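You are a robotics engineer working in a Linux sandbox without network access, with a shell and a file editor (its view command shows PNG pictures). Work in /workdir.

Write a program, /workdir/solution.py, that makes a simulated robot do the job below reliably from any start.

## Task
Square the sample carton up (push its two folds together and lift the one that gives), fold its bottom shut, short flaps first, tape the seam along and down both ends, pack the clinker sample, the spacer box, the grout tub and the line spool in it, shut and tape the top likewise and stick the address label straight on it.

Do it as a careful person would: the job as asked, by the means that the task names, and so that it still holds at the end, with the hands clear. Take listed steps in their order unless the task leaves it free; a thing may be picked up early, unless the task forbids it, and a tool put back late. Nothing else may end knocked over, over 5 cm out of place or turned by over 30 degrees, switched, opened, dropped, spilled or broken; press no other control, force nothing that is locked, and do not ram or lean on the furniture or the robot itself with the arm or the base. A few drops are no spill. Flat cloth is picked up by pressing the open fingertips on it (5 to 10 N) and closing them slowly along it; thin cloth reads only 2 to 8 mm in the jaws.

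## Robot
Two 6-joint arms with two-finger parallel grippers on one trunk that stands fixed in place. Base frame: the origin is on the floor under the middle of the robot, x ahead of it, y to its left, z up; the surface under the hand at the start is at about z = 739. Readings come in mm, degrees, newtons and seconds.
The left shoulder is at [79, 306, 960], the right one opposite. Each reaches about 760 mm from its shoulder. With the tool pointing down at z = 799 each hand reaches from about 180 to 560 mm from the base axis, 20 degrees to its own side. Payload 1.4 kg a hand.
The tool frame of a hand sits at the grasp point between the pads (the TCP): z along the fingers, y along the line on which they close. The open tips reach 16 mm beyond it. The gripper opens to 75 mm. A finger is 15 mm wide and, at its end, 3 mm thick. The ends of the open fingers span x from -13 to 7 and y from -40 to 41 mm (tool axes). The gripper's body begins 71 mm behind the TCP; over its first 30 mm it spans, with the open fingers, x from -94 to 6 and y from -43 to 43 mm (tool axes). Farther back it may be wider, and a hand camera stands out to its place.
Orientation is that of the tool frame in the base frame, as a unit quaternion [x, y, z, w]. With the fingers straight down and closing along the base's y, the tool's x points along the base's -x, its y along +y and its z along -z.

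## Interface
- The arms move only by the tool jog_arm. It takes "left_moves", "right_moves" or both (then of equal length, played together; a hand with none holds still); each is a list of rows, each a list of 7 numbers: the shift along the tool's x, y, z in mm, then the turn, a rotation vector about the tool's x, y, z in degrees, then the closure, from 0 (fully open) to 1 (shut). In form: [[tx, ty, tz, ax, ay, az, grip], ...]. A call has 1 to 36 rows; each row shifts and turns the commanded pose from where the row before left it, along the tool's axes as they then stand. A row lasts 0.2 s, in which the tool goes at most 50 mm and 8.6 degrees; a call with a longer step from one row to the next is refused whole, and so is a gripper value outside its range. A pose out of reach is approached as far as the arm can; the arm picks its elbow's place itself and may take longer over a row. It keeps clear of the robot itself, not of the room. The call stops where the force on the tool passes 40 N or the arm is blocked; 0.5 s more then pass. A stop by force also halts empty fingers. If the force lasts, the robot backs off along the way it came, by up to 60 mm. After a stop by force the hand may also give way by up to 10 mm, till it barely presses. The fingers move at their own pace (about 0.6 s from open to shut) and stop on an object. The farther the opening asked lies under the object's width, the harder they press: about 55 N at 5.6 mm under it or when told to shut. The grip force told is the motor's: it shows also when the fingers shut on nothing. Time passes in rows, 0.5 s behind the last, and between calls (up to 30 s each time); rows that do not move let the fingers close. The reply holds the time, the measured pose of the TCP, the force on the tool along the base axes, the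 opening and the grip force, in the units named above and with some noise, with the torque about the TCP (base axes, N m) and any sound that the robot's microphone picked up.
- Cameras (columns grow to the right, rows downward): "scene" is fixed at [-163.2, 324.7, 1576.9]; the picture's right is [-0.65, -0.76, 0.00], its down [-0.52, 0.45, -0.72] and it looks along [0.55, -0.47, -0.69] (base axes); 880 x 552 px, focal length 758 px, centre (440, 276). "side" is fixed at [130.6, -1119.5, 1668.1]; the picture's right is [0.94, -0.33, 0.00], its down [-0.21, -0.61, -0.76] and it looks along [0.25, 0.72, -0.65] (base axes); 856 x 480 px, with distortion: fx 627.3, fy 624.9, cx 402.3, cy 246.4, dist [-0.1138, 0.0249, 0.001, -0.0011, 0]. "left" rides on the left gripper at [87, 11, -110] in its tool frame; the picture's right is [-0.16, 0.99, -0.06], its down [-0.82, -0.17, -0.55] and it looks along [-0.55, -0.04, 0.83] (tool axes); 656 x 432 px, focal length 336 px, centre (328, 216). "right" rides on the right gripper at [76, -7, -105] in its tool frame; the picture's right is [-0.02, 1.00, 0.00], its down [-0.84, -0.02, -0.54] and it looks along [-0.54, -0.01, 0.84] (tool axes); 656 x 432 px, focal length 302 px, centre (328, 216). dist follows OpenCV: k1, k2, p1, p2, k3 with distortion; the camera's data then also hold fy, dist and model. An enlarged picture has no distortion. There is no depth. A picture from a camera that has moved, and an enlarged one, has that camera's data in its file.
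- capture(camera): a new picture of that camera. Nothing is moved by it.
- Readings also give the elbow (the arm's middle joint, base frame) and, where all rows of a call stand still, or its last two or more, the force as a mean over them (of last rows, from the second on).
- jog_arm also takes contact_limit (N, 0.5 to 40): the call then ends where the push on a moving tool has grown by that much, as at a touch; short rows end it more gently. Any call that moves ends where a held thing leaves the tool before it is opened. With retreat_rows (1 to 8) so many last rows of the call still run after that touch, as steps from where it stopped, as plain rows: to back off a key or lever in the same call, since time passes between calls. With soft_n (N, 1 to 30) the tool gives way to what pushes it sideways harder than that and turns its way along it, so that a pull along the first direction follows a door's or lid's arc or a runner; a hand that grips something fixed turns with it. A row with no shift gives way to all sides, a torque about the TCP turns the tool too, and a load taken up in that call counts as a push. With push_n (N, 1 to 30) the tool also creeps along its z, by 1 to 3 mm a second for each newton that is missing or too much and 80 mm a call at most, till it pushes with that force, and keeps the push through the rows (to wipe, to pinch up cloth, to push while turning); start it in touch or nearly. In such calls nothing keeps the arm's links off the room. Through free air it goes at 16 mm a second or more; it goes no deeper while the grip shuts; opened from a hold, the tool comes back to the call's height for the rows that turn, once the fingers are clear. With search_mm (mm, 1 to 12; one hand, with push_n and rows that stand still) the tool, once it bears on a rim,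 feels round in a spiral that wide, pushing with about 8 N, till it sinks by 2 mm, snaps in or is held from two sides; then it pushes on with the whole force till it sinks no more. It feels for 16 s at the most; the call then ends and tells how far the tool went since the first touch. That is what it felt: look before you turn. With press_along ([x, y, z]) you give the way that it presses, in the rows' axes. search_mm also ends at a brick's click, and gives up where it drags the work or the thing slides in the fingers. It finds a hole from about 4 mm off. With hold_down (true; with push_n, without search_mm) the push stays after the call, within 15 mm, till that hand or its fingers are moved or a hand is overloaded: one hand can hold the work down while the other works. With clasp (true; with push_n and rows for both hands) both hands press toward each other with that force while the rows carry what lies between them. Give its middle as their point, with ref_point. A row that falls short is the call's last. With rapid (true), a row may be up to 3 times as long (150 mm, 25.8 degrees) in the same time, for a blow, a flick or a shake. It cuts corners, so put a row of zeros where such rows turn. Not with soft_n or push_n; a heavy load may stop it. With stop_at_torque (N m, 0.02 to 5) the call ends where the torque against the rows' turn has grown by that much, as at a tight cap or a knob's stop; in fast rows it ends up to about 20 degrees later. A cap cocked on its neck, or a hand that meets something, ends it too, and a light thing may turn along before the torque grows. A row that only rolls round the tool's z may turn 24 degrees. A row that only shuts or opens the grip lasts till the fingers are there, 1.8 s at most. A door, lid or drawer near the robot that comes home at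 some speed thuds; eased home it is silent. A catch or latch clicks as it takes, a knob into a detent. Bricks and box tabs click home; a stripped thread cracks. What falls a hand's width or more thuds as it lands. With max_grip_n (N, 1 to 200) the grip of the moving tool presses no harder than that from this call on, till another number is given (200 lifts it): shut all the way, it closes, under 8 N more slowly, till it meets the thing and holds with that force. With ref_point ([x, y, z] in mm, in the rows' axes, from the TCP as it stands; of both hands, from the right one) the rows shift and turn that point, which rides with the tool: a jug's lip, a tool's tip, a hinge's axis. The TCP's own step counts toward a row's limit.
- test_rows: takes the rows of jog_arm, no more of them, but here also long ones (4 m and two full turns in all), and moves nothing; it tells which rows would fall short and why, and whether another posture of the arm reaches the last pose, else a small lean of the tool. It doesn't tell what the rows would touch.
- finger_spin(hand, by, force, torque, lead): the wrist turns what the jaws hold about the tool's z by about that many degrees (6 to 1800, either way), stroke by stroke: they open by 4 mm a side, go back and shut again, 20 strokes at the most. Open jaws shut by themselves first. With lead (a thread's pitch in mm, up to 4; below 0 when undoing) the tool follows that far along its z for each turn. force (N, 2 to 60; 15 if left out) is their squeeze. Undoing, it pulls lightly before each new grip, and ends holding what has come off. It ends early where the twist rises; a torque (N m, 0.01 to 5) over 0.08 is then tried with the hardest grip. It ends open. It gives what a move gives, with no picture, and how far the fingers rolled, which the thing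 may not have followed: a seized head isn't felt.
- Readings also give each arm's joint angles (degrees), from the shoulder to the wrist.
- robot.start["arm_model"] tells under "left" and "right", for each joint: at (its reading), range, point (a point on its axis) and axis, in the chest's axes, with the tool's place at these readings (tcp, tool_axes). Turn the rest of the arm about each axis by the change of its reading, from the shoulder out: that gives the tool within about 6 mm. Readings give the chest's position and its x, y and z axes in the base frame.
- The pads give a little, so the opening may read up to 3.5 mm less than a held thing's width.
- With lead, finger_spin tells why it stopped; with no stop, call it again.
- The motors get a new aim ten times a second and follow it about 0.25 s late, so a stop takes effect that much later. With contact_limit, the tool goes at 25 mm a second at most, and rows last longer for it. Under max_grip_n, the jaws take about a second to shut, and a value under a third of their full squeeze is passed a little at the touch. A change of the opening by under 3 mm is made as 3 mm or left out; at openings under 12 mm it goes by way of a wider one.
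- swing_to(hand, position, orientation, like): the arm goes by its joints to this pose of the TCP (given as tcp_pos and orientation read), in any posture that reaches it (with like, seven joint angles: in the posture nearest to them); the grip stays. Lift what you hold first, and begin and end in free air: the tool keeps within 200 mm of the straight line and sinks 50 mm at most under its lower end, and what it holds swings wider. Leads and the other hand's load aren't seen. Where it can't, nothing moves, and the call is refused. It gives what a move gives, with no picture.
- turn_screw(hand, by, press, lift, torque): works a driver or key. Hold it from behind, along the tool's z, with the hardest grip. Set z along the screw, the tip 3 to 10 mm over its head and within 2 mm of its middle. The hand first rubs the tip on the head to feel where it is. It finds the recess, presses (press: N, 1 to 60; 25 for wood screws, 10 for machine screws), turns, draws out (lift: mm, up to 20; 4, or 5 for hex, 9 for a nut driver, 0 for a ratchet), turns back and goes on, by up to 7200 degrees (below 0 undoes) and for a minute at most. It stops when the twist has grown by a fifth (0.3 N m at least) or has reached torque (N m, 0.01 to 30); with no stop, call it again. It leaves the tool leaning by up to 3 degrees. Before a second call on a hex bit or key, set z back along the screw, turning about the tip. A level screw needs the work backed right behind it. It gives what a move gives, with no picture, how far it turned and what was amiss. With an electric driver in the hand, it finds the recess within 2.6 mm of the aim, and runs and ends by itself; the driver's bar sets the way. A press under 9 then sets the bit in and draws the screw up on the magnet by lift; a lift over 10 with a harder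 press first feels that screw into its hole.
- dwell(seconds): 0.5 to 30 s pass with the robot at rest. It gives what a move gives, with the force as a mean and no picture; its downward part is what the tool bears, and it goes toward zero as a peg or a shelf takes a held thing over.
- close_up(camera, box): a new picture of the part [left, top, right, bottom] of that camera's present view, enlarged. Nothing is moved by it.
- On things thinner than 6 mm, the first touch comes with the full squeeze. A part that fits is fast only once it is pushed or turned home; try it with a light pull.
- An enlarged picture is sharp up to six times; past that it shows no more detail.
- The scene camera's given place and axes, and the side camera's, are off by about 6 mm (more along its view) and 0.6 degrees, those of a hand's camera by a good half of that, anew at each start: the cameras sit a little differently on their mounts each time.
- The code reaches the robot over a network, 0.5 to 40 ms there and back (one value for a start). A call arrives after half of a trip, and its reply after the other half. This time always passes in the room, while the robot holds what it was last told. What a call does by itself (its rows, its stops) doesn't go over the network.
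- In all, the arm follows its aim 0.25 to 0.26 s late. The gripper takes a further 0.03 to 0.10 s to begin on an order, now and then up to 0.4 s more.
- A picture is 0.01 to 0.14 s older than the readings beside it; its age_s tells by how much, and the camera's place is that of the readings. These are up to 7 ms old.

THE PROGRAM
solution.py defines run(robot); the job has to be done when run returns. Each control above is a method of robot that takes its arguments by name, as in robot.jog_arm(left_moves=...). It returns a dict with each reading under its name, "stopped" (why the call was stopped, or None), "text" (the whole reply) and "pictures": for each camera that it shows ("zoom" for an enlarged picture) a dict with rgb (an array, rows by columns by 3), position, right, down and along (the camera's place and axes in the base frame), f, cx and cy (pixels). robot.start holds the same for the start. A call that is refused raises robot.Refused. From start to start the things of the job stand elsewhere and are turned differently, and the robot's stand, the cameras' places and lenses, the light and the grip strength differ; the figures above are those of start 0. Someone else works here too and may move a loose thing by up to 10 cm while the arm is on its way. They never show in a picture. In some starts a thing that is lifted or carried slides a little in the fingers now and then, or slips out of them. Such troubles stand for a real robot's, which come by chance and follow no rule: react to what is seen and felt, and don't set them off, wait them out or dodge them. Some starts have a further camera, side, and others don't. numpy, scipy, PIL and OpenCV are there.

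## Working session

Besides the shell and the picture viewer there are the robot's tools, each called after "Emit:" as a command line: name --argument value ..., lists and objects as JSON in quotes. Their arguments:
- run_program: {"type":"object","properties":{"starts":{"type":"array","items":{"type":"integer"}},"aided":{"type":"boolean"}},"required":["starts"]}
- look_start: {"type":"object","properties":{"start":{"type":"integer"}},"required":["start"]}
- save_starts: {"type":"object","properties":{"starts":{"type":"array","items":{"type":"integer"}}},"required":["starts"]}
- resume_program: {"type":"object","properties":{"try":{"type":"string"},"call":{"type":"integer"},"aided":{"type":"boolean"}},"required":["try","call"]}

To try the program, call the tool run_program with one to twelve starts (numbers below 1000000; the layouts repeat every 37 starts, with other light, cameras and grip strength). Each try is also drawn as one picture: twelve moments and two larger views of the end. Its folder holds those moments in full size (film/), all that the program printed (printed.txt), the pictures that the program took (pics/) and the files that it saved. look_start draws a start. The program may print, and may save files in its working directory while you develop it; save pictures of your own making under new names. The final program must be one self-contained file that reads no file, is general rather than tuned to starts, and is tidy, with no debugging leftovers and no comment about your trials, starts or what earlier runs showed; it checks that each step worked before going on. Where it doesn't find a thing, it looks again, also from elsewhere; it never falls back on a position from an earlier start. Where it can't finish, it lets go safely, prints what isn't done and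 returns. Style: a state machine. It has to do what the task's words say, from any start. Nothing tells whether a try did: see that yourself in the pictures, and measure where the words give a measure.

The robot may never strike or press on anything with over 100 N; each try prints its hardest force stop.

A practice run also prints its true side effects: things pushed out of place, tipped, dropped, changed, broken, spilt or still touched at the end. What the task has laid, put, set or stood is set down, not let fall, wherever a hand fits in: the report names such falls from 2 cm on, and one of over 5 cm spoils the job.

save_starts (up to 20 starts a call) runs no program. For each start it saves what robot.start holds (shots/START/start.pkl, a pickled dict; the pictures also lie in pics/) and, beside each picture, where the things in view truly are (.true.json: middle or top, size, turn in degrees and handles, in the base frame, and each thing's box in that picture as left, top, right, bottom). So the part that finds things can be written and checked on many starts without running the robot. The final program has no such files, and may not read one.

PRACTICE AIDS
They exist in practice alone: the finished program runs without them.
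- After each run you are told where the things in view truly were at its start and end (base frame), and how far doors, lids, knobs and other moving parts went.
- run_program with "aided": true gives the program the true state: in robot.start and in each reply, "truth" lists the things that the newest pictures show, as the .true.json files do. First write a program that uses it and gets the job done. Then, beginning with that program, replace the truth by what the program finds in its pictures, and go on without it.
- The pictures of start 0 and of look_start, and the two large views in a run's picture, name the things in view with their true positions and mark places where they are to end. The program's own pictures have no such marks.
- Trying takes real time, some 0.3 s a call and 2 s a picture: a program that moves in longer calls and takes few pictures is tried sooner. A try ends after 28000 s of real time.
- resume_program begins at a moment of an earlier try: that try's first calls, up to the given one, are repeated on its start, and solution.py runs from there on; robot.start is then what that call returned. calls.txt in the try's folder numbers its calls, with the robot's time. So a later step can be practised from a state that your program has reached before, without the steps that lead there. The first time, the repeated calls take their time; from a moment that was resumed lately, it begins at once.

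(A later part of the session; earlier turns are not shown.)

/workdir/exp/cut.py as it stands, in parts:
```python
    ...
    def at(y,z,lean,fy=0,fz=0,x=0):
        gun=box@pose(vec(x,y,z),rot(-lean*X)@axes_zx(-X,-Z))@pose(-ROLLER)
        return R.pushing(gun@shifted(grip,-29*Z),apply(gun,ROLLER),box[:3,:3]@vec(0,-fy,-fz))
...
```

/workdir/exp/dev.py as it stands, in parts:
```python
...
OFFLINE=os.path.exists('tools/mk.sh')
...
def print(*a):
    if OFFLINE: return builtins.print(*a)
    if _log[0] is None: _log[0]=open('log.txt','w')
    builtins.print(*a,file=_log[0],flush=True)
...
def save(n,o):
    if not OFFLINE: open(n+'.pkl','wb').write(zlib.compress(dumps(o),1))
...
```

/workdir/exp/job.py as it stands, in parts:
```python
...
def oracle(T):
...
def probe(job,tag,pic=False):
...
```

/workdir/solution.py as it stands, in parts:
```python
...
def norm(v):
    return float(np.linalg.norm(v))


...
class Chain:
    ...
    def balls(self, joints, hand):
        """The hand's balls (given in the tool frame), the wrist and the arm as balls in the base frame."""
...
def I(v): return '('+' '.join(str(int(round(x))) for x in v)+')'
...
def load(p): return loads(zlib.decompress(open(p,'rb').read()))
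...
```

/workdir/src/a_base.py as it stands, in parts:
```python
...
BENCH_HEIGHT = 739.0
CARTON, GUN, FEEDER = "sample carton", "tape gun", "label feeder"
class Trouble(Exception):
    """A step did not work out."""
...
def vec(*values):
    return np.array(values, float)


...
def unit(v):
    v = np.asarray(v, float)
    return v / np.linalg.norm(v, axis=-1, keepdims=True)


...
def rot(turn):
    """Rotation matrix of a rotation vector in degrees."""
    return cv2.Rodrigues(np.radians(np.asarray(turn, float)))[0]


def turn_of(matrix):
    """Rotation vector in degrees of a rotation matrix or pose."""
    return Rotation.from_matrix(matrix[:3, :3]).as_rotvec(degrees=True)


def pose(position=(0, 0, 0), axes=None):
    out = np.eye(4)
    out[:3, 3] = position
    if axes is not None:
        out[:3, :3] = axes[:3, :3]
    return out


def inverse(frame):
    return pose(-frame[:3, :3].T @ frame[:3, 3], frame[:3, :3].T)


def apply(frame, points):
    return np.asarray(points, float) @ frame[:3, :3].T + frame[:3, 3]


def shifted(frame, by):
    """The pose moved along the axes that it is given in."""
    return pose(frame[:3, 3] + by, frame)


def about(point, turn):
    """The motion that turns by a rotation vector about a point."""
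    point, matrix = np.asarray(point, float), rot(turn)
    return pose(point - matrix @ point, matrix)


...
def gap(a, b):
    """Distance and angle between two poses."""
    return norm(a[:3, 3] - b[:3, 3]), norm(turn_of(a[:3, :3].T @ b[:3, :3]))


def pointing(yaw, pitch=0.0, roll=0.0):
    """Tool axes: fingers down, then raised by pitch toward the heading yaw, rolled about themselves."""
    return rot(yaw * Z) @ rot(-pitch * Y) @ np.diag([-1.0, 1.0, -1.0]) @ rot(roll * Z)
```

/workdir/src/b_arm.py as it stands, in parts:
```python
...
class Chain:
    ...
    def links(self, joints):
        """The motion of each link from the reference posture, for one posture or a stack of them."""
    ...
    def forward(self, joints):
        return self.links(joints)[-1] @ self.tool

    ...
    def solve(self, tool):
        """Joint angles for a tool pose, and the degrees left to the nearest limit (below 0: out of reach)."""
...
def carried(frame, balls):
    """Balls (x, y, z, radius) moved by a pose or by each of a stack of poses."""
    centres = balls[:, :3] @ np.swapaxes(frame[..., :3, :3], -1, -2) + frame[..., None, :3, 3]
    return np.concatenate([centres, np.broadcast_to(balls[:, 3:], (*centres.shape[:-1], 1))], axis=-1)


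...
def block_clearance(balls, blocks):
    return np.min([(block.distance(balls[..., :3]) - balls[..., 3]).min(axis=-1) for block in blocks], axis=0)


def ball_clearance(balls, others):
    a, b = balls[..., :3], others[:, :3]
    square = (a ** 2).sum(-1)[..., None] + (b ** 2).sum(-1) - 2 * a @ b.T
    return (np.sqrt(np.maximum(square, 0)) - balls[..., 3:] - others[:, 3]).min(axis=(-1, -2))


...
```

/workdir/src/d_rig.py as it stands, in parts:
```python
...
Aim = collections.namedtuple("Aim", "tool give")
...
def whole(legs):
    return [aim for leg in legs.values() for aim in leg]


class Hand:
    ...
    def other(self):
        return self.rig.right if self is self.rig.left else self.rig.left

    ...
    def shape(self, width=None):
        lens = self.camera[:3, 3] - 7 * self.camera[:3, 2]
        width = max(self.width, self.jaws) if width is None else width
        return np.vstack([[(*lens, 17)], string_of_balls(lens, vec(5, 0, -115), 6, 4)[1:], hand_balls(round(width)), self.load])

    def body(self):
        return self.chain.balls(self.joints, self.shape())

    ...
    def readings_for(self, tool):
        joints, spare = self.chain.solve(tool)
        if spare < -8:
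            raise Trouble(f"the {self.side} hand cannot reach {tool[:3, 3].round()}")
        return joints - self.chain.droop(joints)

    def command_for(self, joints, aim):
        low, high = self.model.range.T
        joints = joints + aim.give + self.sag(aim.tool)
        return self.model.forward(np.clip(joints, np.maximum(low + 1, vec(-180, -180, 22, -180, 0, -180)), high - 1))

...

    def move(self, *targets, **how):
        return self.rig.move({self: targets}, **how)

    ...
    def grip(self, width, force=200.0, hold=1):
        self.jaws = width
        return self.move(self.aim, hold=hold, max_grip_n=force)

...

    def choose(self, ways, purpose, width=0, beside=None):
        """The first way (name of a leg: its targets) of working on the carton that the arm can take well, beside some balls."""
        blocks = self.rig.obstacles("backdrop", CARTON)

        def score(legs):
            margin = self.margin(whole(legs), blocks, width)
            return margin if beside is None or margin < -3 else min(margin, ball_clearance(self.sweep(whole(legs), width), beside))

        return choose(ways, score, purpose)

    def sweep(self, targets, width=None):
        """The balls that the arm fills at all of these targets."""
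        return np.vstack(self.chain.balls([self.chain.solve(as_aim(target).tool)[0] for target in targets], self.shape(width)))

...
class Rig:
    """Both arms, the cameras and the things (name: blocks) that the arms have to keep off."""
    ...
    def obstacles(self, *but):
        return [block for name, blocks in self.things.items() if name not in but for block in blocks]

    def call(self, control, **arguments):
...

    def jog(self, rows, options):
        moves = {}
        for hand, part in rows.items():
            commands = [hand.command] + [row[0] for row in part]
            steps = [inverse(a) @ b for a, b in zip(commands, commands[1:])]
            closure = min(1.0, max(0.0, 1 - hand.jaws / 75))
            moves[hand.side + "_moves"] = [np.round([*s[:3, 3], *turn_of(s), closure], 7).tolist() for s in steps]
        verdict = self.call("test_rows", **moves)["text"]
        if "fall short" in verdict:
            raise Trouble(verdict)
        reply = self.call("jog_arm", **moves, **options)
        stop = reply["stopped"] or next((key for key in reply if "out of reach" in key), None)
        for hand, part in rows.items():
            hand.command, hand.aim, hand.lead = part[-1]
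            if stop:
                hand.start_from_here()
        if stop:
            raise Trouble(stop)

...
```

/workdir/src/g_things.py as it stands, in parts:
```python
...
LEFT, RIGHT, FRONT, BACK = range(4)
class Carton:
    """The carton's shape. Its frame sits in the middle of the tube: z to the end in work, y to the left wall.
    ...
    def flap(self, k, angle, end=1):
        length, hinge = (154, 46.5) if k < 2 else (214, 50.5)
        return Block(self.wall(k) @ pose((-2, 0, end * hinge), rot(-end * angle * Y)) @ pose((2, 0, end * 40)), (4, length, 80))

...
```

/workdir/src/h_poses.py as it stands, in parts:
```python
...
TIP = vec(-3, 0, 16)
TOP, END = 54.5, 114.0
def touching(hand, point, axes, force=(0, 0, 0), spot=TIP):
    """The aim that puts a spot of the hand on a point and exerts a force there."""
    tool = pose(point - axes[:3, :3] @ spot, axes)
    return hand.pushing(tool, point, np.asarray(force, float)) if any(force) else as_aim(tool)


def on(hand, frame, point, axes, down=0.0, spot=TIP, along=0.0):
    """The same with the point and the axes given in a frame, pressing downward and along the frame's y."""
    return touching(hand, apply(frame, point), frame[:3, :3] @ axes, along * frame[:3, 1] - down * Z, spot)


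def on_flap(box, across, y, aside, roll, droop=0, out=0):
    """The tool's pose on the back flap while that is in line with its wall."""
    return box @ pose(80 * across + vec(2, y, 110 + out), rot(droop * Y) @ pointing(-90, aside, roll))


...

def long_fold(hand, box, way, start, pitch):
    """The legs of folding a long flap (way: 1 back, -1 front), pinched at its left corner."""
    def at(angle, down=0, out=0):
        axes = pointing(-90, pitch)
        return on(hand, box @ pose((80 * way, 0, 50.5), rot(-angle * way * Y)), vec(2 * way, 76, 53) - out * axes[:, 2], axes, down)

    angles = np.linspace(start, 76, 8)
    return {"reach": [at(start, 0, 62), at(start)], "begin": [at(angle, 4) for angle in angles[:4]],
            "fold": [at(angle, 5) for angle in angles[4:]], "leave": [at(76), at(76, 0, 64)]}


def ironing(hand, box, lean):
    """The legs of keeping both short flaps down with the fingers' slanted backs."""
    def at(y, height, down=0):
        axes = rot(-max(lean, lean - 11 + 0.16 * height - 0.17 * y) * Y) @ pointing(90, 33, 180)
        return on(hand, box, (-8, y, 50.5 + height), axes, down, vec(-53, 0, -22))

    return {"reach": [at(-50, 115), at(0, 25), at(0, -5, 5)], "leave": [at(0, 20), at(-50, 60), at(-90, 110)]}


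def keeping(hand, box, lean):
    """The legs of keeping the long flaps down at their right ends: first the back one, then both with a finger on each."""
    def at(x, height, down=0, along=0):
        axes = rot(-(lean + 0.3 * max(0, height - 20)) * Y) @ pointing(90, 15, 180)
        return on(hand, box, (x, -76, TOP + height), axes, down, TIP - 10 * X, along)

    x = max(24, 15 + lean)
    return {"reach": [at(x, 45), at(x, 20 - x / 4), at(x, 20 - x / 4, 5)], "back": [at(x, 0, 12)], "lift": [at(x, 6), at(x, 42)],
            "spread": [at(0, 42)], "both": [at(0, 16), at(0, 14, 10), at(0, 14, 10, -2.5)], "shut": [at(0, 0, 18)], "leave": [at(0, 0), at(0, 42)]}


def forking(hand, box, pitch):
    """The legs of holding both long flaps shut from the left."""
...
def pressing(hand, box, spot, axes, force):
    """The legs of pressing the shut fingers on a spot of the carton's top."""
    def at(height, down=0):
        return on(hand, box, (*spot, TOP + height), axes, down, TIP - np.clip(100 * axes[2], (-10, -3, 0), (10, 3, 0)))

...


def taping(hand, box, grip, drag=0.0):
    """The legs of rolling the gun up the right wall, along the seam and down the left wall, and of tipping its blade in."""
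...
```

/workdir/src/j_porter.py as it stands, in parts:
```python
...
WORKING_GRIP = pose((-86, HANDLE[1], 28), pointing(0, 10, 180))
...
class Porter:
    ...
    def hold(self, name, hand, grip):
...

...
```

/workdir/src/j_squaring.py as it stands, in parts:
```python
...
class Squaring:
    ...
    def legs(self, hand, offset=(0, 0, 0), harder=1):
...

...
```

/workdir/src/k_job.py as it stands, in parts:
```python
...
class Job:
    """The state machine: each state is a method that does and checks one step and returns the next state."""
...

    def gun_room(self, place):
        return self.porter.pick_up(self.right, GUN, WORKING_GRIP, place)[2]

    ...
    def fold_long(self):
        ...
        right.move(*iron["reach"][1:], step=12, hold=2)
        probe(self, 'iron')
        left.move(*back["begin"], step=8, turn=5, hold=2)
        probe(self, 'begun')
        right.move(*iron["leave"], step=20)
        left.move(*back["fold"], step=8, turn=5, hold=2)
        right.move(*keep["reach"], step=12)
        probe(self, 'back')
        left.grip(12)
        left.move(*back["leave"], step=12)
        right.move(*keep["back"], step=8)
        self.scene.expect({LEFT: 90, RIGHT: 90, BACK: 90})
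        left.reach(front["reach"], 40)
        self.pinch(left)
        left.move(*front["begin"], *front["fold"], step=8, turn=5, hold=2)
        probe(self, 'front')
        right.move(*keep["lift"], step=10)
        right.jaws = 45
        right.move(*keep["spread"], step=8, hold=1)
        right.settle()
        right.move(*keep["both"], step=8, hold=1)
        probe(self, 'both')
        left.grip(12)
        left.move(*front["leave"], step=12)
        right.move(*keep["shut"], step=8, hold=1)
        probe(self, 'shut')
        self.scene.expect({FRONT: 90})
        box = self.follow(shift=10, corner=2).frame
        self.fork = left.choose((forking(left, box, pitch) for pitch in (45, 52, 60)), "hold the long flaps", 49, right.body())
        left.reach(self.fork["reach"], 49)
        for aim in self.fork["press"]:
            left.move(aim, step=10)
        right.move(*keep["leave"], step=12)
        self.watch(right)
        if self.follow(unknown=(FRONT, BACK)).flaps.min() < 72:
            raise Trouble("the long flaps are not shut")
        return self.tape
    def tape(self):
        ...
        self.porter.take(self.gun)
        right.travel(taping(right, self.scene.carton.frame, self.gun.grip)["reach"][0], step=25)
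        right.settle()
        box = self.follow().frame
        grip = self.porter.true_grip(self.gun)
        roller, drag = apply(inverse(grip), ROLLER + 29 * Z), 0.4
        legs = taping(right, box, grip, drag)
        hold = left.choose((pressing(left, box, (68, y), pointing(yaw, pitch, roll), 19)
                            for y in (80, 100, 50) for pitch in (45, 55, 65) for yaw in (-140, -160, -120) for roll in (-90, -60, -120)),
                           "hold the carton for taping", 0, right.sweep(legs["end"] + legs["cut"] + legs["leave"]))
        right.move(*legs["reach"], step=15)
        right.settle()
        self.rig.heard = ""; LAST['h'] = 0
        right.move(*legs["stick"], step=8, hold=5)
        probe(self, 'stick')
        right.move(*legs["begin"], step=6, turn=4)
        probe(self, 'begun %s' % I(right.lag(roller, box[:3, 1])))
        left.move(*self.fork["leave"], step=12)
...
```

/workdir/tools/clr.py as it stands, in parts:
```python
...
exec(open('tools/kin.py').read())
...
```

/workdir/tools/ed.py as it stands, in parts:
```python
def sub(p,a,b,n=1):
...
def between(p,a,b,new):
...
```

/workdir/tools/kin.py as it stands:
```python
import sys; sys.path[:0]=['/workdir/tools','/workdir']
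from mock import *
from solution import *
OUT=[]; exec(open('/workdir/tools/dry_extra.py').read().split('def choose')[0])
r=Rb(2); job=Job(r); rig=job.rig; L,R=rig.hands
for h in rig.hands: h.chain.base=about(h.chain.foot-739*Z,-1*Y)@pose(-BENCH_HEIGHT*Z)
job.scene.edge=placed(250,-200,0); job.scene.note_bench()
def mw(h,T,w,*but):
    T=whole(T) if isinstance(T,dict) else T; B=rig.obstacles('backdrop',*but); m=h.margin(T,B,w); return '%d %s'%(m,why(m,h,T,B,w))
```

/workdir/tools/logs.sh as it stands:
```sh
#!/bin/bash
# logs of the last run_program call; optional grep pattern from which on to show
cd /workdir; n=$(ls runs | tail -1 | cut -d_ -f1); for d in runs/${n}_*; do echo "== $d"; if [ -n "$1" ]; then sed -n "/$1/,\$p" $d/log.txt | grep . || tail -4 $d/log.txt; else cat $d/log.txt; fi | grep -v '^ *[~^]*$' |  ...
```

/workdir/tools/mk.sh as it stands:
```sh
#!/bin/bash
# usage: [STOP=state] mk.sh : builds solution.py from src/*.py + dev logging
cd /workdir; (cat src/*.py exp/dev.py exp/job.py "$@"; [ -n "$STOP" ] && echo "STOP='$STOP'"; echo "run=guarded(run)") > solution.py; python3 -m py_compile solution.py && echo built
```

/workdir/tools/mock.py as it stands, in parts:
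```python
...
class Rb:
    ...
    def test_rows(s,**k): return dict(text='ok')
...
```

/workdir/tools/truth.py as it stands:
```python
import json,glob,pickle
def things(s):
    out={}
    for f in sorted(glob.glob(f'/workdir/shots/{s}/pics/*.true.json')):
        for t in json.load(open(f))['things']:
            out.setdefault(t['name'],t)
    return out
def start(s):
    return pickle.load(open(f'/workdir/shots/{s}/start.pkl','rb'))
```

```bash
cd /workdir && cat > tmp/e.py <<'E'
exec(open('tools/ed.py').read())
between('d_','    def choose(self, ways','    def sweep','''    def choose(self, ways, purpose, width=0, beside=()):
        """The first way (name of a leg: its targets) of working on the carton that the arm can take well.

        Beside are targets that the other hand has to go through while this one presses.
        """
        blocks = self.rig.obstacles("backdrop", CARTON)

        def score(legs):
            margin = self.margin(whole(legs), blocks, width)
            if beside and margin > -3:
                margin = min(margin, ball_clearance(self.sweep(legs["press"], width), self.other.sweep(beside)))
            if beside and margin > -3 and self.rig.arms_meet(self, legs["press"][-1:], beside):
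                margin = -math.inf
            return margin

        return choose(ways, score, purpose)

''')
sub('d_','''    def move(self, *targets, **how):''','''    def steps(self, commands):
        """The robot's rows that lead through these commands."""
        steps = [inverse(a) @ b for a, b in zip([self.command, *commands], commands)]
        return [np.round([*step[:3, 3], *turn_of(step), np.clip(1 - self.jaws / 75, 0, 1)], 7).tolist() for step in steps]

    def move(self, *targets, **how):''')
between('d_','''    def jog(self''','''        verdict = self.call''','''    def arms_meet(self, hand, first, then):
        """Whether the arms would meet if a hand went through some targets and the other one then through its own."""
        paths = {hand: first + first[-1:] * len(then), hand.other: [hand.other.aim] * len(first) + then}
        moves = {hand.side + "_moves": hand.steps([hand.command_for(hand.readings_for(aim.tool), aim) for aim in path])
                 for hand, path in paths.items()}
        return "other arm" in self.call("test_rows", **moves)["text"]

    def jog(self, rows, options):
        moves = {hand.side + "_moves": hand.steps([row[0] for row in part]) for hand, part in rows.items()}
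''')
sub('k_','49, right.body())','49, [right.aim])')
sub('k_','''for y in (80, 100, 50) for pitch in (45, 55, 65) for yaw in (-140, -160, -120) for roll in (-90, -60, -120)),
                           "hold the carton for taping", 0, right.sweep(legs["end"] + legs["cut"] + legs["leave"]))''','''for pitch in (65, 55, 45) for y in (95, 80, 50) for yaw in (-120, -110, -135) for roll in (-60, -90, -150)),
                           "hold the carton for taping", 0, legs["along"] + legs["edge"] + legs["end"] + legs["cut"] + legs["leave"])''')
sub('h_','''"both": [at(0, 16), at(0, 14, 10), at(0, 14, 10, -2.5)], "shut": [at(0, 0, 18)],''','''"both": [at(0, 20), at(0, 18, 6)], "shut": [at(0, 18, 6), at(0, 18, 7), at(0, 4, 18)],
           ''')
sub('h_','"leave": [at(76), at(76, 0, 64)]','"leave": [at(76), at(76, 0, 34), at(76, 0, 64)]')
sub('k_','''        left.move(*front["leave"], step=12)
        right.move(*keep["shut"], step=8, hold=1)
''','''        self.rig.move({left: front["leave"], right: keep["shut"]}, step=9, hold=1)
''')
E
python3 tmp/e.py; cat tools/ed.py | head -12; grep -n "def sweep" -B3 src/d_rig.py | head; tools/mk.sh exp/cut.py && timeout 200 python3 tools/dry.py 23 | tail -3
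```

```text
def sub(p,a,b,n=1):
    import glob
    p=glob.glob('/workdir/src/%s*.py'%p)[0] if '/' not in p else p
    s=open(p).read(); assert a in s,(p,a); open(p,'w').write(s.replace(a,b) if n==0 else s.replace(a,b,n))
def between(p,a,b,new):
    import glob
    p=glob.glob('/workdir/src/%s*.py'%p)[0] if '/' not in p else p
    s=open(p).read(); i=s.index(a); j=s.index(b,i+1) if b else len(s); open(p,'w').write(s[:i]+new+s[j:])
155-
156-        return choose(ways, score, purpose)
157-
158:    def sweep(self, targets, width=None):
built
23 n354 13s W1 sq 0/35/0 0/16/0 R:gun R:gun
```

Emit:
run_program --starts '[23]' --aided true

```text
start 23: the program ran to its end; ended at 473 s after 396 calls; force stops 0; side effects: sample carton left is still touched; sample carton back bottom is still touched; sample carton front bottom is still touched; picture: runs/078_start23/film.png
truly, at the start (base frame, mm): sample carton middle [434.0, -96.0, 751.0], turned -84.0 degrees; clinker sample middle [366.0, 97.0, 761.0], turned 67.0 degrees; sample carton inside top [390.0, -100.0, 832.0], turned -84.0 degrees; spacer box middle [455.0, 182.0, 767.0], turned -148.0 degrees; grout tub middle [386.0, 288.0, 767.0], turned 45.0 degrees; line spool middle [625.0, 12.0, 767.0], turned -45.0 degrees; address label middle [585.0, 139.0, 824.0], turned -85.0 degrees; sample carton left bottom flap middle [344.0, -75.0, 757.0], turned to 0.0 degrees (shut 90.0, open 0.0); sample carton front bottom flap middle [343.0, -105.0, 751.0], turned to 0.0 degrees (shut 90.0, open 0.0); sample carton left wall middle [431.0, -66.0, 757.0], turned to 2.0 degrees (shut 90.0, open 0.0); sample carton back bottom flap middle [359.0, -264.0, 760.0], turned to 0.0 degrees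 (shut 90.0, open 0.0); sample carton left top flap middle [518.0, -58.0, 757.0], turned to 0.0 degrees (shut 90.0, open 0.0); sample carton back wall middle [450.0, -255.0, 760.0], turned to 178.0 degrees (shut 90.0, open 0.0); sample carton front top flap middle [525.0, -87.0, 751.0], turned to 0.0 degrees (shut 90.0, open 0.0); sample carton right bottom flap middle [366.0, -294.0, 753.0], turned to -0.0 degrees (shut 90.0, open 0.0); sample carton right wall middle [453.0, -285.0, 753.0], turned to 2.0 degrees (shut 90.0, open 0.0)
truly, at the end (base frame, mm): sample carton middle [446.0, -229.0, 918.0], turned -79.0 degrees; clinker sample middle [366.0, 97.0, 761.0], turned 67.0 degrees; sample carton inside top [532.0, -238.0, 952.0], turned -79.0 degrees; spacer box middle [455.0, 182.0, 767.0], turned -148.0 degrees; grout tub middle [386.0, 288.0, 767.0], turned 45.0 degrees; line spool middle [625.0, 12.0, 767.0], turned -45.0 degrees; address label middle [585.0, 139.0, 824.0], turned -85.0 degrees; sample carton right bottom flap middle [541.0, -294.0, 914.0], turned to 89.6 degrees (shut 90.0, open 0.0); sample carton left wall middle [509.0, -121.0, 984.0], turned to 92.3 degrees (shut 90.0, open 0.0); sample carton front bottom flap middle [493.0, -253.0, 961.0], turned to 84.0 degrees (shut 90.0, open 0.0); sample carton back bottom flap middle [574.0, -233.0, 966.0], turned to 78.6 degrees (shut 90.0, open 0.0); sample carton left bottom flap middle [523.0, -180.0, 998.0], turned to 89.4 degrees (shut 90.0, open 0.0); sample carton right wall middle [542.0, -298.0, 852.0], turned to 92.3 degrees (shut 90.0, open 0.0); sample carton left top flap middle [497.0, -72.0, 913.0], turned to 1.1 degrees (shut 90.0, open 0.0); sample carton back wall middle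 [605.0, -191.0, 918.0], turned to 87.7 degrees (shut 90.0, open 0.0); sample carton front top flap middle [432.0, -177.0, 845.0], turned to -2.1 degrees (shut 90.0, open 0.0)
truly, parts that move: sample carton left bottom flap turns from 90 (shut) to 0 (open) degrees: 0 at the start, -0.7 to 127.1 on the way, 89.4 at the end; sample carton front bottom flap turns from 90 (shut) to 0 (open) degrees: 0 at the start, -3.5 to 90.3 on the way, 84 at the end; sample carton left wall turns from 90 (shut) to 0 (open) degrees: 2 at the start, 2 to 135 on the way, 92.3 at the end; sample carton back bottom flap turns from 90 (shut) to 0 (open) degrees: 0 at the start, -7.4 to 90.3 on the way, 78.6 at the end; sample carton left top flap turns from 90 (shut) to 0 (open) degrees: 0 at the start, 0 to 1.3 on the way, 1.1 at the end; sample carton back wall turns from 90 (shut) to 0 (open) degrees: 178 at the start, 45 to 178 on the way, 87.7 at the end; sample carton front top flap turns from 90 (shut) to 0 (open) degrees: 0 at the start, -2.1 to 3 on the way, -2.1 at the end; sample carton right bottom flap turns from 90 (shut) to 0 (open) degrees: -0 at the start, -0 to 126.5 on the way, 89.6 at the end
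```

```bash
cd /workdir && tools/logs.sh FOLD_LONG | sed 's/ F 90 90 90 90//'; tail -9 runs/078_start23/log.txt | cut -c200-
```

```text
== runs/078_start23
320 FOLD_LONG
  331 iron d(1 0 1)(0 0 0) W88 F 108 102 -2 -1 L(83 76 102)f(-1 2 1)w2.7 R(-11 63 33)f(2 -1 4) 
  334 begun d(1 0 1)(0 0 -1) W88 F 108 102 -2 31 L(54 76 93)f(0 1 6)w2.7 R(-11 63 33)f(1 0 4) 
  341 back d(1 0 1)(0 0 0) W88 F 88 89 -2 77 L(29 76 59)f(2 -3 4)w2.7 R(34 -67 65)f(0 -1 6) 
  360 front d(-6 0 1)(0 0 -2) W89 F 90 90 76 90 L(-30 74 60)f(0 -1 5)w2.7 R(43 -65 50)f(1 -1 10) 
  371 both d(-4 0 1)(0 0 -2) W89 F 90 90 76 87 L(-30 74 60)f(0 -1 4)w2.7 R(5 -68 76)f(0 0 7)w44.2 
  376 shut d(-4 33 1)(0 0 -4) W91 F 90 90 82 89 L(-24 91 60)f(-2 -11 -2)w12.6 R(5 -76 65)f(2 2 22)w43.5 
  380 track (468 -165 26) W91 (90 90 90 90) q0.50 | true d(0 1 1)(0 0 0) W91 F 90 90 82 89
  TROUBLE stopped in row 7 (left hand): the arm was blocked (hand on something outside); the commanded pose is now the measured one
  397 trouble d(18 -56 39)(36 -3 -15) W92 F 89 90 84 79 L(-38 116 12)f(-2 2 -1)w48.6 R(3 -64 66)f(-1 1 3)w44.9 
fold_long>move>move>jog
```

```bash
cd /workdir
cat > tmp/v.py <<'E'
exec(open('tools/kin.py').read())
for W,sealed in (((470,-225,28),False),((490,-195,31),False),((520,-185,32),False),((425,-270,23),True)):
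    c=Carton(*W,False,sealed); box=c.frame; out=[]
    lf=L.sweep(whole(long_fold(L,box,-1,0,72))+whole(long_fold(L,box,1,0,72))[6:],12); fk=L.sweep(whole(forking(L,box,45)),49)
    for yaw,pitch in itertools.product((80,65,50,40),(15,25,33)):
        at=lambda x,h:on(R,box,(x,-76,TOP+h),pointing(yaw,pitch),0,TIP+10*X)
        m=min(R.margin([at(28,0),at(28,45),at(0,45)],job.rig.things['bench'],55),99)
        b=R.sweep([at(24,-6)],0)
        if m>0: out.append('%d/%d:m%d c%d l%d f%d'%(yaw,pitch,m,min(block_clearance(b,[c.flap(FRONT,a)]) for a in range(0,70,4)),ball_clearance(R.sweep([at(28,0),at(0,20)],55),lf),ball_clearance(R.sweep([at(0,0)],55),fk)))
    print(W,sealed,*out,sep=' | ')
E
python3 tmp/v.py
```

```text
Traceback (most recent call last):
  File "/workdir/tmp/v.py", line 10, in <module>
    print(W,sealed,*out,sep=' | ')
    ~~~~~^^^^^^^^^^^^^^^^^^^^^^^^^
TypeError: print() got an unexpected keyword argument 'sep'
```

```bash
cd /workdir && sed -i "s/\*out,sep=' | '/' | '.join(out)/" tmp/v.py && python3 tmp/v.py
```

```text
(470, -225, 28) False 40/25:m5 c11 l89 f40 | 40/33:m27 c5 l99 f52
(490, -195, 31) False 40/33:m2 c5 l99 f52
(520, -185, 32) False 
(425, -270, 23) True 80/15:m26 c16 l80 f28 | 80/25:m9 c14 l98 f42 | 65/15:m48 c15 l71 f30 | 65/25:m40 c13 l90 f40 | 65/33:m30 c7 l105 f50 | 50/15:m62 c16 l71 f28 | 50/25:m68 c11 l87 f44 | 50/33:m71 c5 l100 f51 | 40/15:m71 c16 l75 f28 | 40/25:m86 c11 l89 f40 | 40/33:m97 c5 l99 f52
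```

```bash
cd /workdir && cat > tmp/v.py <<'E'
exec(open('tools/kin.py').read())
print(R.chain.range.tolist())
for W,sealed in (((470,-225,28),False),((490,-195,31),False),((520,-185,32),False),((500,-150,33),False)):
    c=Carton(*W,False,sealed); box=c.frame; out=[]
    lf=L.sweep(whole(long_fold(L,box,-1,0,72))+whole(long_fold(L,box,1,0,72))[6:],12); fk=L.sweep(whole(forking(L,box,45)),49)
    for roll,yaw in itertools.product((0,180),(70,60,50,40,-40,-50)):
      for pitch in range(15,56,5):
        at=lambda x,h:on(R,box,(x,-76,TOP+h),pointing(yaw,pitch,roll),0,TIP+10*X)
        m=min(R.margin([at(28,0),at(28,40),at(0,40)],job.rig.things['bench'],55),99)
        b=R.sweep([at(28,-6)],0)
        if m>12: out.append('%d/%d/%d:m%d c%d l%d f%d'%(yaw,pitch,roll,m,min(block_clearance(b,[c.flap(FRONT,a)]) for a in range(0,70,4)),ball_clearance(R.sweep([at(28,0),at(0,20)],55),lf),ball_clearance(R.sweep([at(0,0)],55),fk))); break
    print(W,sealed,' | '.join(out))
E
python3 tmp/v.py
```

```text
[[-148.0, 173.0], [-88.0, 118.0], [2.0, 175.0], [-88.0, 88.0], [2.0, 178.0], [-118.0, 118.0]]
(470, -225, 28) False 40/30/0:m24 c10 l95 f47 | -40/15/0:m14 c6 l84 f57 | -50/20/0:m47 c-2 l60 f39 | 50/30/180:m15 c-10 l130 f84 | 40/15/180:m21 c-13 l126 f55
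(490, -195, 31) False 40/35/0:m17 c4 l101 f56 | -40/20/0:m14 c-3 l74 f59 | -50/25/0:m60 c-13 l50 f42 | 50/45/180:m12 c-9 l130 f104 | 40/20/180:m18 c-15 l126 f65
(520, -185, 32) False 40/50/0:m24 c-14 l116 f67 | -40/30/0:m60 c-16 l59 f56 | -50/30/0:m47 c-17 l41 f45 | 40/30/180:m17 c-13 l126 f84
(500, -150, 33) False 40/40/0:m29 c-1 l107 f58 | -40/25/0:m28 c-14 l66 f61 | -50/30/0:m69 c-17 l41 f45 | 50/45/180:m19 c-9 l130 f104 | 40/20/180:m12 c-15 l126 f65
```

```bash
cd /workdir && cat > tmp/e.py <<'E'
exec(open('tools/ed.py').read())
between('h_','def long_fold','def ironing','''def long_fold(hand, box, way, start, pitch):
    """The legs of folding a long flap (way: 1 back, -1 front), pinched at its left corner.

    The hand leaves still pressing down, so that the lower finger's rough side stays off the flap.
    """
    def at(angle, down=0, out=0, width=4):
        axes = pointing(-90, pitch)
        return on(hand, box @ pose((80 * way, 0, 50.5), rot(-angle * way * Y)), vec(way * width / 2, 76, 53) - out * axes[:, 2], axes, down)

    angles = np.linspace(start, 76, 8)
    return {"reach": [at(start, 0, 62), at(start)], "begin": [at(angle, 4) for angle in angles[:4]],
            "fold": [at(angle, 5) for angle in angles[4:]], "open": [at(76, 5, 0, 24)],
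            "leave": [at(77, 4, 18, 24), at(77, 0, 40, 24), at(76, 0, 64, 24)]}


''')
sub('h_','''"both": [at(0, 20), at(0, 18, 6)], "shut": [at(0, 18, 6), at(0, 18, 7), at(0, 4, 18)],
           ''','''"both": [at(0, 20), at(0, 18, 6)], "shut": [at(0, 4, 18)],''')
sub('h_','down=0, along=0):','down=0):')
sub('h_','TIP - 10 * X, along)','TIP - 10 * X)')
between('h_','def on(hand','def on_flap','''def on(hand, frame, point, axes, down=0.0, spot=TIP):
    """The same with the point and the axes given in a frame, pressing downward."""
    return touching(hand, apply(frame, point), frame[:3, :3] @ axes, -down * Z, spot)


''')
sub('k_','''        left.grip(12)
        self.rig.move({left: front["leave"], right: keep["shut"]}, step=9, hold=1)
''','''        self.unpinch(front)
        probe(self, 'out')
        right.move(*keep["shut"], step=8, hold=1)
''')
sub('k_','''        left.grip(12)
        left.move(*back["leave"], step=12)
''','''        self.unpinch(back)
''')
sub('k_','''    def gun_room(''','''    def unpinch(self, legs):
        self.left.jaws = 24
        self.left.move(*legs["open"], hold=2)
        self.left.move(*legs["leave"], step=10, hold=1)
        if gap(self.left.tool, self.left.aim.tool)[0] > 15:
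            raise Trouble("the left hand is caught in the carton")

    def gun_room(''')
E
python3 tmp/e.py; tools/mk.sh exp/cut.py && timeout 200 python3 tools/dry.py 23 | tail -3
```

```text
built
23 n355 13s W1 sq 0/35/0 0/16/0 R:gun R:gun
```

Emit:
run_program --starts '[23]' --aided true

```text
start 23: the program ran to its end; ended at 503 s after 424 calls; force stops 0; side effects: sample carton back bottom is still touched; sample carton front bottom is still touched; parcel gun is still touched; picture: runs/079_start23/film.png
truly, at the start (base frame, mm): sample carton middle [434.0, -96.0, 751.0], turned -84.0 degrees; clinker sample middle [366.0, 97.0, 761.0], turned 67.0 degrees; sample carton inside top [390.0, -100.0, 832.0], turned -84.0 degrees; spacer box middle [455.0, 182.0, 767.0], turned -148.0 degrees; grout tub middle [386.0, 288.0, 767.0], turned 45.0 degrees; line spool middle [625.0, 12.0, 767.0], turned -45.0 degrees; address label middle [585.0, 139.0, 824.0], turned -85.0 degrees; sample carton left bottom flap middle [344.0, -75.0, 757.0], turned to 0.0 degrees (shut 90.0, open 0.0); sample carton front bottom flap middle [343.0, -105.0, 751.0], turned to 0.0 degrees (shut 90.0, open 0.0); sample carton left wall middle [431.0, -66.0, 757.0], turned to 2.0 degrees (shut 90.0, open 0.0); sample carton back bottom flap middle [359.0, -264.0, 760.0], turned to 0.0 degrees (shut 90.0, open 0.0); sample carton left top flap middle [518.0, -58.0, 757.0], turned to 0.0 degrees (shut 90.0, open 0.0); sample carton back wall middle [450.0, -255.0, 760.0], turned to 178.0 degrees (shut 90.0, open 0.0); sample carton front top flap middle [525.0, -87.0, 751.0], turned to 0.0 degrees (shut 90.0, open 0.0); sample carton right bottom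 flap middle [366.0, -294.0, 753.0], turned to -0.0 degrees (shut 90.0, open 0.0); sample carton right wall middle [453.0, -285.0, 753.0], turned to 2.0 degrees (shut 90.0, open 0.0)
truly, at the end (base frame, mm): sample carton middle [431.0, -235.0, 880.0], turned -62.0 degrees; clinker sample middle [366.0, 97.0, 761.0], turned 67.0 degrees; sample carton inside top [503.0, -196.0, 925.0], turned -62.0 degrees; spacer box middle [455.0, 182.0, 767.0], turned -148.0 degrees; grout tub middle [386.0, 288.0, 767.0], turned 45.0 degrees; line spool middle [625.0, 12.0, 767.0], turned -45.0 degrees; address label middle [585.0, 139.0, 824.0], turned -85.0 degrees; sample carton left bottom flap middle [470.0, -130.0, 927.0], turned to 90.0 degrees (shut 90.0, open 0.0); sample carton back bottom flap middle [536.0, -171.0, 931.0], turned to 90.2 degrees (shut 90.0, open 0.0); red tape gun middle [634.0, -448.0, 1025.0], turned 118.0 degrees; sample carton left wall middle [449.0, -95.0, 880.0], turned to 92.3 degrees (shut 90.0, open 0.0); sample carton front bottom flap middle [467.0, -216.0, 931.0], turned to 90.3 degrees (shut 90.0, open 0.0); sample carton back wall middle [572.0, -152.0, 880.0], turned to 87.7 degrees (shut 90.0, open 0.0); sample carton right bottom flap middle [534.0, -257.0, 927.0], turned to 90.0 degrees (shut 90.0, open 0.0); sample carton left top flap middle [450.0, -95.0, 793.0], turned to 1.2 degrees (shut 90.0, open 0.0); sample carton back top flap middle [573.0, -152.0, 789.0], turned to -1.2 degrees (shut 90.0, open 0.0)
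truly, parts that move: sample carton left bottom flap turns from 90 (shut) to 0 (open) degrees: 0 at the start, -0.6 to 127.6 on the way, 90 at the end; sample carton front bottom flap turns from 90 (shut) to 0 (open) degrees: 0 at the start, -2.2 to 90.3 on the way, 90.3 at the end; sample carton left wall turns from 90 (shut) to 0 (open) degrees: 2 at the start, 2 to 135 on the way, 92.3 at the end; sample carton back bottom flap turns from 90 (shut) to 0 (open) degrees: 0 at the start, -8.2 to 90.3 on the way, 90.2 at the end; sample carton left top flap turns from 90 (shut) to 0 (open) degrees: 0 at the start, 0 to 1.2 on the way, 1.2 at the end; sample carton back wall turns from 90 (shut) to 0 (open) degrees: 178 at the start, 45 to 178 on the way, 87.7 at the end; sample carton front top flap turns from 90 (shut) to 0 (open) degrees: 0 at the start, -0.4 to 3.4 on the way, 2.6 at the end; sample carton right bottom flap turns from 90 (shut) to 0 (open) degrees: -0 at the start, -0.1 to 125.7 on the way, 90 at the end
```

```bash
cd /workdir && sed -n '/FOLD_LONG/,$p' runs/079_start23/log.txt | tail -n +4 | sed 's/ F 90 90 90 90//'
```

```text
  337 back d(2 0 1)(0 0 0) W88 F 88 89 -1 76 L(30 76 59)f(0 -4 4)w2.7 R(35 -68 66)f(-3 2 4)w0.0 
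  352 front d(-6 0 1)(0 0 -2) W89 F 90 90 75 90 L(-27 74 62)f(0 -1 5)w2.7 R(44 -66 50)f(0 0 10)w0.0 
  359 both d(-4 1 1)(0 0 -2) W89 F 90 90 76 87 L(-28 74 61)f(0 -2 4)w2.7 R(5 -67 77)f(2 -1 9)w44.9 
  364 out d(-2 5 1)(0 0 -2) W92 F 89 89 78 60 L(-14 131 75)f(1 0 -1)w23.5 R(4 -72 74)f(0 0 5)w45.2 
  367 shut d(-3 4 1)(0 0 -2) W92 F 90 90 90 72 L(-14 131 75)f(0 -1 -1)w23.5 R(5 -73 56)f(2 -2 20)w44.9 
  371 track (487 -190 28) W93 (90 90 90 90) q0.45 | true d(-1 0 1)(0 0 0) W92 F 90 90 90 72
  392 track (486 -192 28) W93 (90 90 92 91) q0.49 | true d(0 1 1)(0 0 0) W92
392 TAPE
  397 find tape gun (400 -495 75) q0.69 err (-3 1 0)
  411 track (485 -192 27) W93 (90 90 92 91) q0.44 | true d(0 0 1)(0 0 1) W92
  slip tape gun (-1 0 2 0 -1 0) q0.50 true centre (-36 -8 31)(-128 -25 31)
  TROUBLE there is no room to hold the carton for taping
  425 trouble d(0 0 1)(0 0 1) W92 L(3 57 47)f(2 0 19)w48.6 roller(-5 -175 43) lean -28 f(0 0 -4) 
tape>choose>choose
```

```bash
cd /workdir && tail -4 runs/079_start23/calls.txt | cut -c1-250; cat > exp/meet.py <<'E'

def run(robot):
    global JOB
    job=JOB=Job(robot); rig=job.rig; L,R=rig.hands; rs=np.random.default_rng(1); out=[]
    import re
    for h in rig.hands: h.chain.base=about(h.chain.foot-739*Z,-1*Y)@pose(-BENCH_HEIGHT*Z)
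    job.scene.places[GUN]=vec(0,0,0); job.porter.hold(GUN,R,WORKING_GRIP)
    def cq(h,a): return h.model.solve(h.command_for(h.readings_for(a.tool),a))[0]
    def test(pl,pr):
        pl=list(np.linspace(L.joints,pl,5)[1:]); pr=[pr[0]]*3+list(pr); pr[:4]=np.linspace(R.joints,pr[0],5)[1:]; pl+=pl[-1:]*(len(pr)-4)
        t=robot.test_rows(left_moves=L.steps(list(L.model.forward(np.array(pl)))),right_moves=R.steps(list(R.model.forward(np.array(pr)))))['text']
        out.append((pl[-1],np.array(pr),t)); return t
    L.jaws=R.jaws=0
    while len(out)<(6 if OFFLINE else 400):
        c=Carton(*(vec(480,-195,28)+rs.normal(0,1,3)*(20,25,3)),False,rs.random()<0.4)
        try:
            p=pressing(L,c.frame,(68,rs.uniform(50,100)),pointing(rs.uniform(-140,-105),rs.uniform(45,70),rs.choice([-60,-90,-150])),19)
            if L.chain.solve(p['press'][-1].tool)[1]<3: continue
            g=taping(R,c.frame,WORKING_GRIP); T=g['along'][1:]+g['edge']+g['end']+g['cut'][:2]; a=T[rs.integers(len(T))]
            d=c.frame[:3,:3]@unit(vec(rs.normal(0,.4),1,rs.normal(-.3,.6))); P=[Aim(shifted(a.tool,d*s),a.give) for s in range(-60,76,5)]
            if min(R.chain.solve(a.tool)[1] for a in P)<3: continue
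            test(cq(L,p['press'][-1]),[cq(R,a) for a in [g['begin'][-1],g['along'][0]]+P])
        except Trouble: pass
    save('meet',dict(out=out,L=L.model,R=R.model,sl=L.shape(0),sr=R.shape(0)[:44])); print(len(out),out[0][2],out[1][2])
E
tools/mk.sh exp/meet.py && timeout 100 python3 -c "
import sys; sys.path[:0]=['tools','.']
from mock import *; import solution; solution.run(Rb(23))"
```

```text
421 502.6 s test_rows
422 502.7 s test_rows
423 502.7 s close_up
424 502.8 s close_up
built
6 ok ok
```

Emit:
run_program --starts '[23]' --aided true

```text
start 23: the program ran to its end; ended at 14 s after 400 calls; force stops 0; side effects: none; picture: runs/080_start23/film.png
truly, at the start (base frame, mm): sample carton middle [434.0, -96.0, 751.0], turned -84.0 degrees; clinker sample middle [366.0, 97.0, 761.0], turned 67.0 degrees; sample carton inside top [390.0, -100.0, 832.0], turned -84.0 degrees; spacer box middle [455.0, 182.0, 767.0], turned -148.0 degrees; grout tub middle [386.0, 288.0, 767.0], turned 45.0 degrees; line spool middle [625.0, 12.0, 767.0], turned -45.0 degrees; address label middle [585.0, 139.0, 824.0], turned -85.0 degrees; sample carton left bottom flap middle [344.0, -75.0, 757.0], turned to 0.0 degrees (shut 90.0, open 0.0); sample carton front bottom flap middle [343.0, -105.0, 751.0], turned to 0.0 degrees (shut 90.0, open 0.0); sample carton left wall middle [431.0, -66.0, 757.0], turned to 2.0 degrees (shut 90.0, open 0.0); sample carton back bottom flap middle [359.0, -264.0, 760.0], turned to 0.0 degrees (shut 90.0, open 0.0); sample carton left top flap middle [518.0, -58.0, 757.0], turned to 0.0 degrees (shut 90.0, open 0.0); sample carton back wall middle [450.0, -255.0, 760.0], turned to 178.0 degrees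 (shut 90.0, open 0.0); sample carton front top flap middle [525.0, -87.0, 751.0], turned to 0.0 degrees (shut 90.0, open 0.0); sample carton right bottom flap middle [366.0, -294.0, 753.0], turned to -0.0 degrees (shut 90.0, open 0.0); sample carton right wall middle [453.0, -285.0, 753.0], turned to 2.0 degrees (shut 90.0, open 0.0)
truly, at the end (base frame, mm): sample carton middle [434.0, -96.0, 751.0], turned -84.0 degrees; clinker sample middle [366.0, 97.0, 761.0], turned 67.0 degrees; sample carton inside top [390.0, -100.0, 832.0], turned -84.0 degrees; spacer box middle [455.0, 182.0, 767.0], turned -148.0 degrees; grout tub middle [386.0, 288.0, 767.0], turned 45.0 degrees; line spool middle [625.0, 12.0, 767.0], turned -45.0 degrees; address label middle [585.0, 139.0, 824.0], turned -85.0 degrees; sample carton left bottom flap middle [344.0, -75.0, 757.0], turned to 0.0 degrees (shut 90.0, open 0.0); sample carton front bottom flap middle [343.0, -105.0, 751.0], turned to 0.0 degrees (shut 90.0, open 0.0); sample carton left wall middle [431.0, -66.0, 757.0], turned to 2.0 degrees (shut 90.0, open 0.0); sample carton back bottom flap middle [359.0, -264.0, 760.0], turned to 0.0 degrees (shut 90.0, open 0.0); sample carton left top flap middle [518.0, -58.0, 757.0], turned to 0.0 degrees (shut 90.0, open 0.0); sample carton back wall middle [450.0, -255.0, 760.0], turned to 178.0 degrees (shut 90.0, open 0.0); sample carton front top flap middle [525.0, -87.0, 751.0], turned to 0.0 degrees (shut 90.0, open 0.0); sample carton right bottom flap middle [366.0, -294.0, 753.0], turned to -0.0 degrees (shut 90.0, open 0.0); sample carton right wall middle [453.0, -285.0, 753.0], turned to 2.0 degrees (shut 90.0, open 0.0)
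truly, parts that move: sample carton left bottom flap turns from 90 (shut) to 0 (open) degrees: 0 at the start, 0 to 0 on the way, 0 at the end; sample carton front bottom flap turns from 90 (shut) to 0 (open) degrees: 0 at the start, 0 to 0 on the way, 0 at the end; sample carton left wall turns from 90 (shut) to 0 (open) degrees: 2 at the start, 2 to 2 on the way, 2 at the end; sample carton back bottom flap turns from 90 (shut) to 0 (open) degrees: 0 at the start, 0 to 0 on the way, 0 at the end; sample carton left top flap turns from 90 (shut) to 0 (open) degrees: 0 at the start, 0 to 0 on the way, 0 at the end; sample carton back wall turns from 90 (shut) to 0 (open) degrees: 178 at the start, 178 to 178 on the way, 178 at the end; sample carton front top flap turns from 90 (shut) to 0 (open) degrees: 0 at the start, 0 to 0 on the way, 0 at the end; sample carton right bottom flap turns from 90 (shut) to 0 (open) degrees: -0 at the start, -0 to -0 on the way, -0 at the end
```

```bash
cd /workdir && cut -c1-500 runs/080_start23/log.txt; tools/mk.sh; cat > tmp/meet.py <<'E'
import sys,re; sys.path[:0]=['/workdir']
from solution import *
d=load('runs/080_start23/meet.pkl'); L,R=d['L'],d['R']; S=[]; K=collections.Counter()
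for l,pr,t in d['out']:
    m=re.search(r'right hand would fall short.*?\(row (\d+): ([^;]*)',t); K[(m.group(2) if m else t[:20],'left hand w' in t)]+=1
    if m and 'other arm' in m.group(2) and int(m.group(1))>6: k=int(m.group(1)); S.append((l,(pr[k-1]+pr[k-2])/2,1))
    elif not m: S.append((l,pr[-1],0))
print(K); T=collections.defaultdict(list)
for l,r,hit in S:
    a,b=L.balls(l,d['sl']),R.balls(r,d['sr']); D=np.linalg.norm(a[:,None,:3]-b[None,:,:3],axis=-1)-a[:,None,3]-b[None,:,3]; i,j=np.unravel_index(D.argmin(),D.shape); T[hit,int(i),int(j)].append(D.min())
for k,v in sorted(T.items()):
    if len(v)>2: print(k,len(v),I(np.percentile(v,(0,50,100))))
E
python3 tmp/meet.py
```

```text
400 right hand would fall short: row 7, 8, 9, 10, 11, 12, 13, 14, 15, 16, 17, 18, 19, 20, 21, 22, 23, 24, 25, 26, 27, 28, 29, 30, 31, 32, 33 (row 7: the arm would meet the other arm; short by 5.0 mm and 0.0 degrees; another posture of the arm reaches the last pose) every row is in reach
built
Counter({('the arm would meet the other arm', False): 220, ('every row is in reac', False): 180})
(0, 0, 17) 6 (56 76 116)
(0, 0, 31) 5 (52 67 68)
(0, 49, 30) 3 (51 72 108)
(0, 50, 18) 3 (40 47 57)
(0, 51, 26) 3 (19 55 68)
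(0, 51, 40) 11 (12 35 74)
(0, 52, 26) 4 (34 62 77)
(0, 52, 40) 20 (23 43 79)
(0, 55, 9) 21 (31 63 111)
(0, 55, 26) 7 (30 52 62)
(0, 55, 34) 3 (64 74 78)
(0, 55, 37) 3 (21 25 52)
(0, 55, 40) 22 (14 48 87)
(0, 56, 7) 6 (1 32 74)
(0, 56, 26) 14 (-1 28 50)
(0, 56, 40) 24 (7 39 67)
(0, 57, 44) 3 (21 24 71)
(1, 49, 30) 5 (51 65 75)
(1, 50, 30) 3 (24 28 29)
(1, 52, 9) 15 (52 64 79)
(1, 52, 40) 27 (12 30 57)
(1, 53, 40) 3 (31 35 38)
(1, 55, 9) 49 (33 63 90)
(1, 55, 26) 11 (10 19 40)
(1, 55, 34) 4 (16 19 21)
(1, 55, 37) 6 (15 20 23)
(1, 55, 40) 41 (7 24 35)
(1, 56, 40) 3 (0 8 10)
```

```bash
cd /workdir && cat >> tmp/meet.py <<'E'
print(I(L.point[3]-L.point[2]),I(L.point[2]-L.point[1]))
from scipy.optimize import least_squares
P=[];hit=np.array([s[2] for s in S])
for l,r,h in S:
    a,b=L.balls(l,d['sl']),R.balls(r,d['sr']); P.append((carried(inverse(L.links(l)[2]),b),ball_clearance(a[:47],b),carried(inverse(L.links(l)[1]),b)))
def seg(b,p,q,r):
    t=np.clip((b[:,:3]-p)@(q-p)/((q-p)@(q-p)),0,1); return (np.linalg.norm(b[:,:3]-p-t[:,None]*(q-p),axis=1)-b[:,3]-r)
def cl(x,idx=False):
    o=[]
    for b,c,u in P:
        D=np.array([seg(b,L.point[2]+x[:3],L.point[3],x[3]),seg(u,L.point[2],L.point[1],x[4]),seg(u,L.point[2]-x[5]*Y,L.point[2]+(x[5]+.1)*Y,x[6])]); D[:,7:16]-=x[7]; o.append(np.unravel_index(D.argmin(),D.shape) if idx else min(c,D.min()))
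    return np.array(o)
f=lambda x:(lambda c:np.where(hit,c-15,np.minimum(c-15,0)))(cl(x))
r=least_squares(f,[30,0,60,33,33,20,33,0],loss='soft_l1',f_scale=3); print(r.x,I(np.percentile(f(r.x)[hit==1],(0,5,25,50,75,95,100))),I(np.percentile(f(r.x)[hit==0],(0,2,5))))
print(collections.Counter(map(I,cl(r.x,1)[hit==1])).most_common(8))
E
python3 tmp/meet.py | tail -3
```

```text
(245 0 60) (0 0 264)
[ 11.3 -36.1  65.4  28.6   9.4  19.1  21.8  20.5] (-32 -8 -3 0 5 9 19) (-16 -3 0)
[('(0 9)', 60), ('(0 7)', 42), ('(0 8)', 20), ('(2 7)', 9), ('(2 8)', 7), ('(0 20)', 7), ('(2 9)', 6), ('(0 37)', 5)]
```

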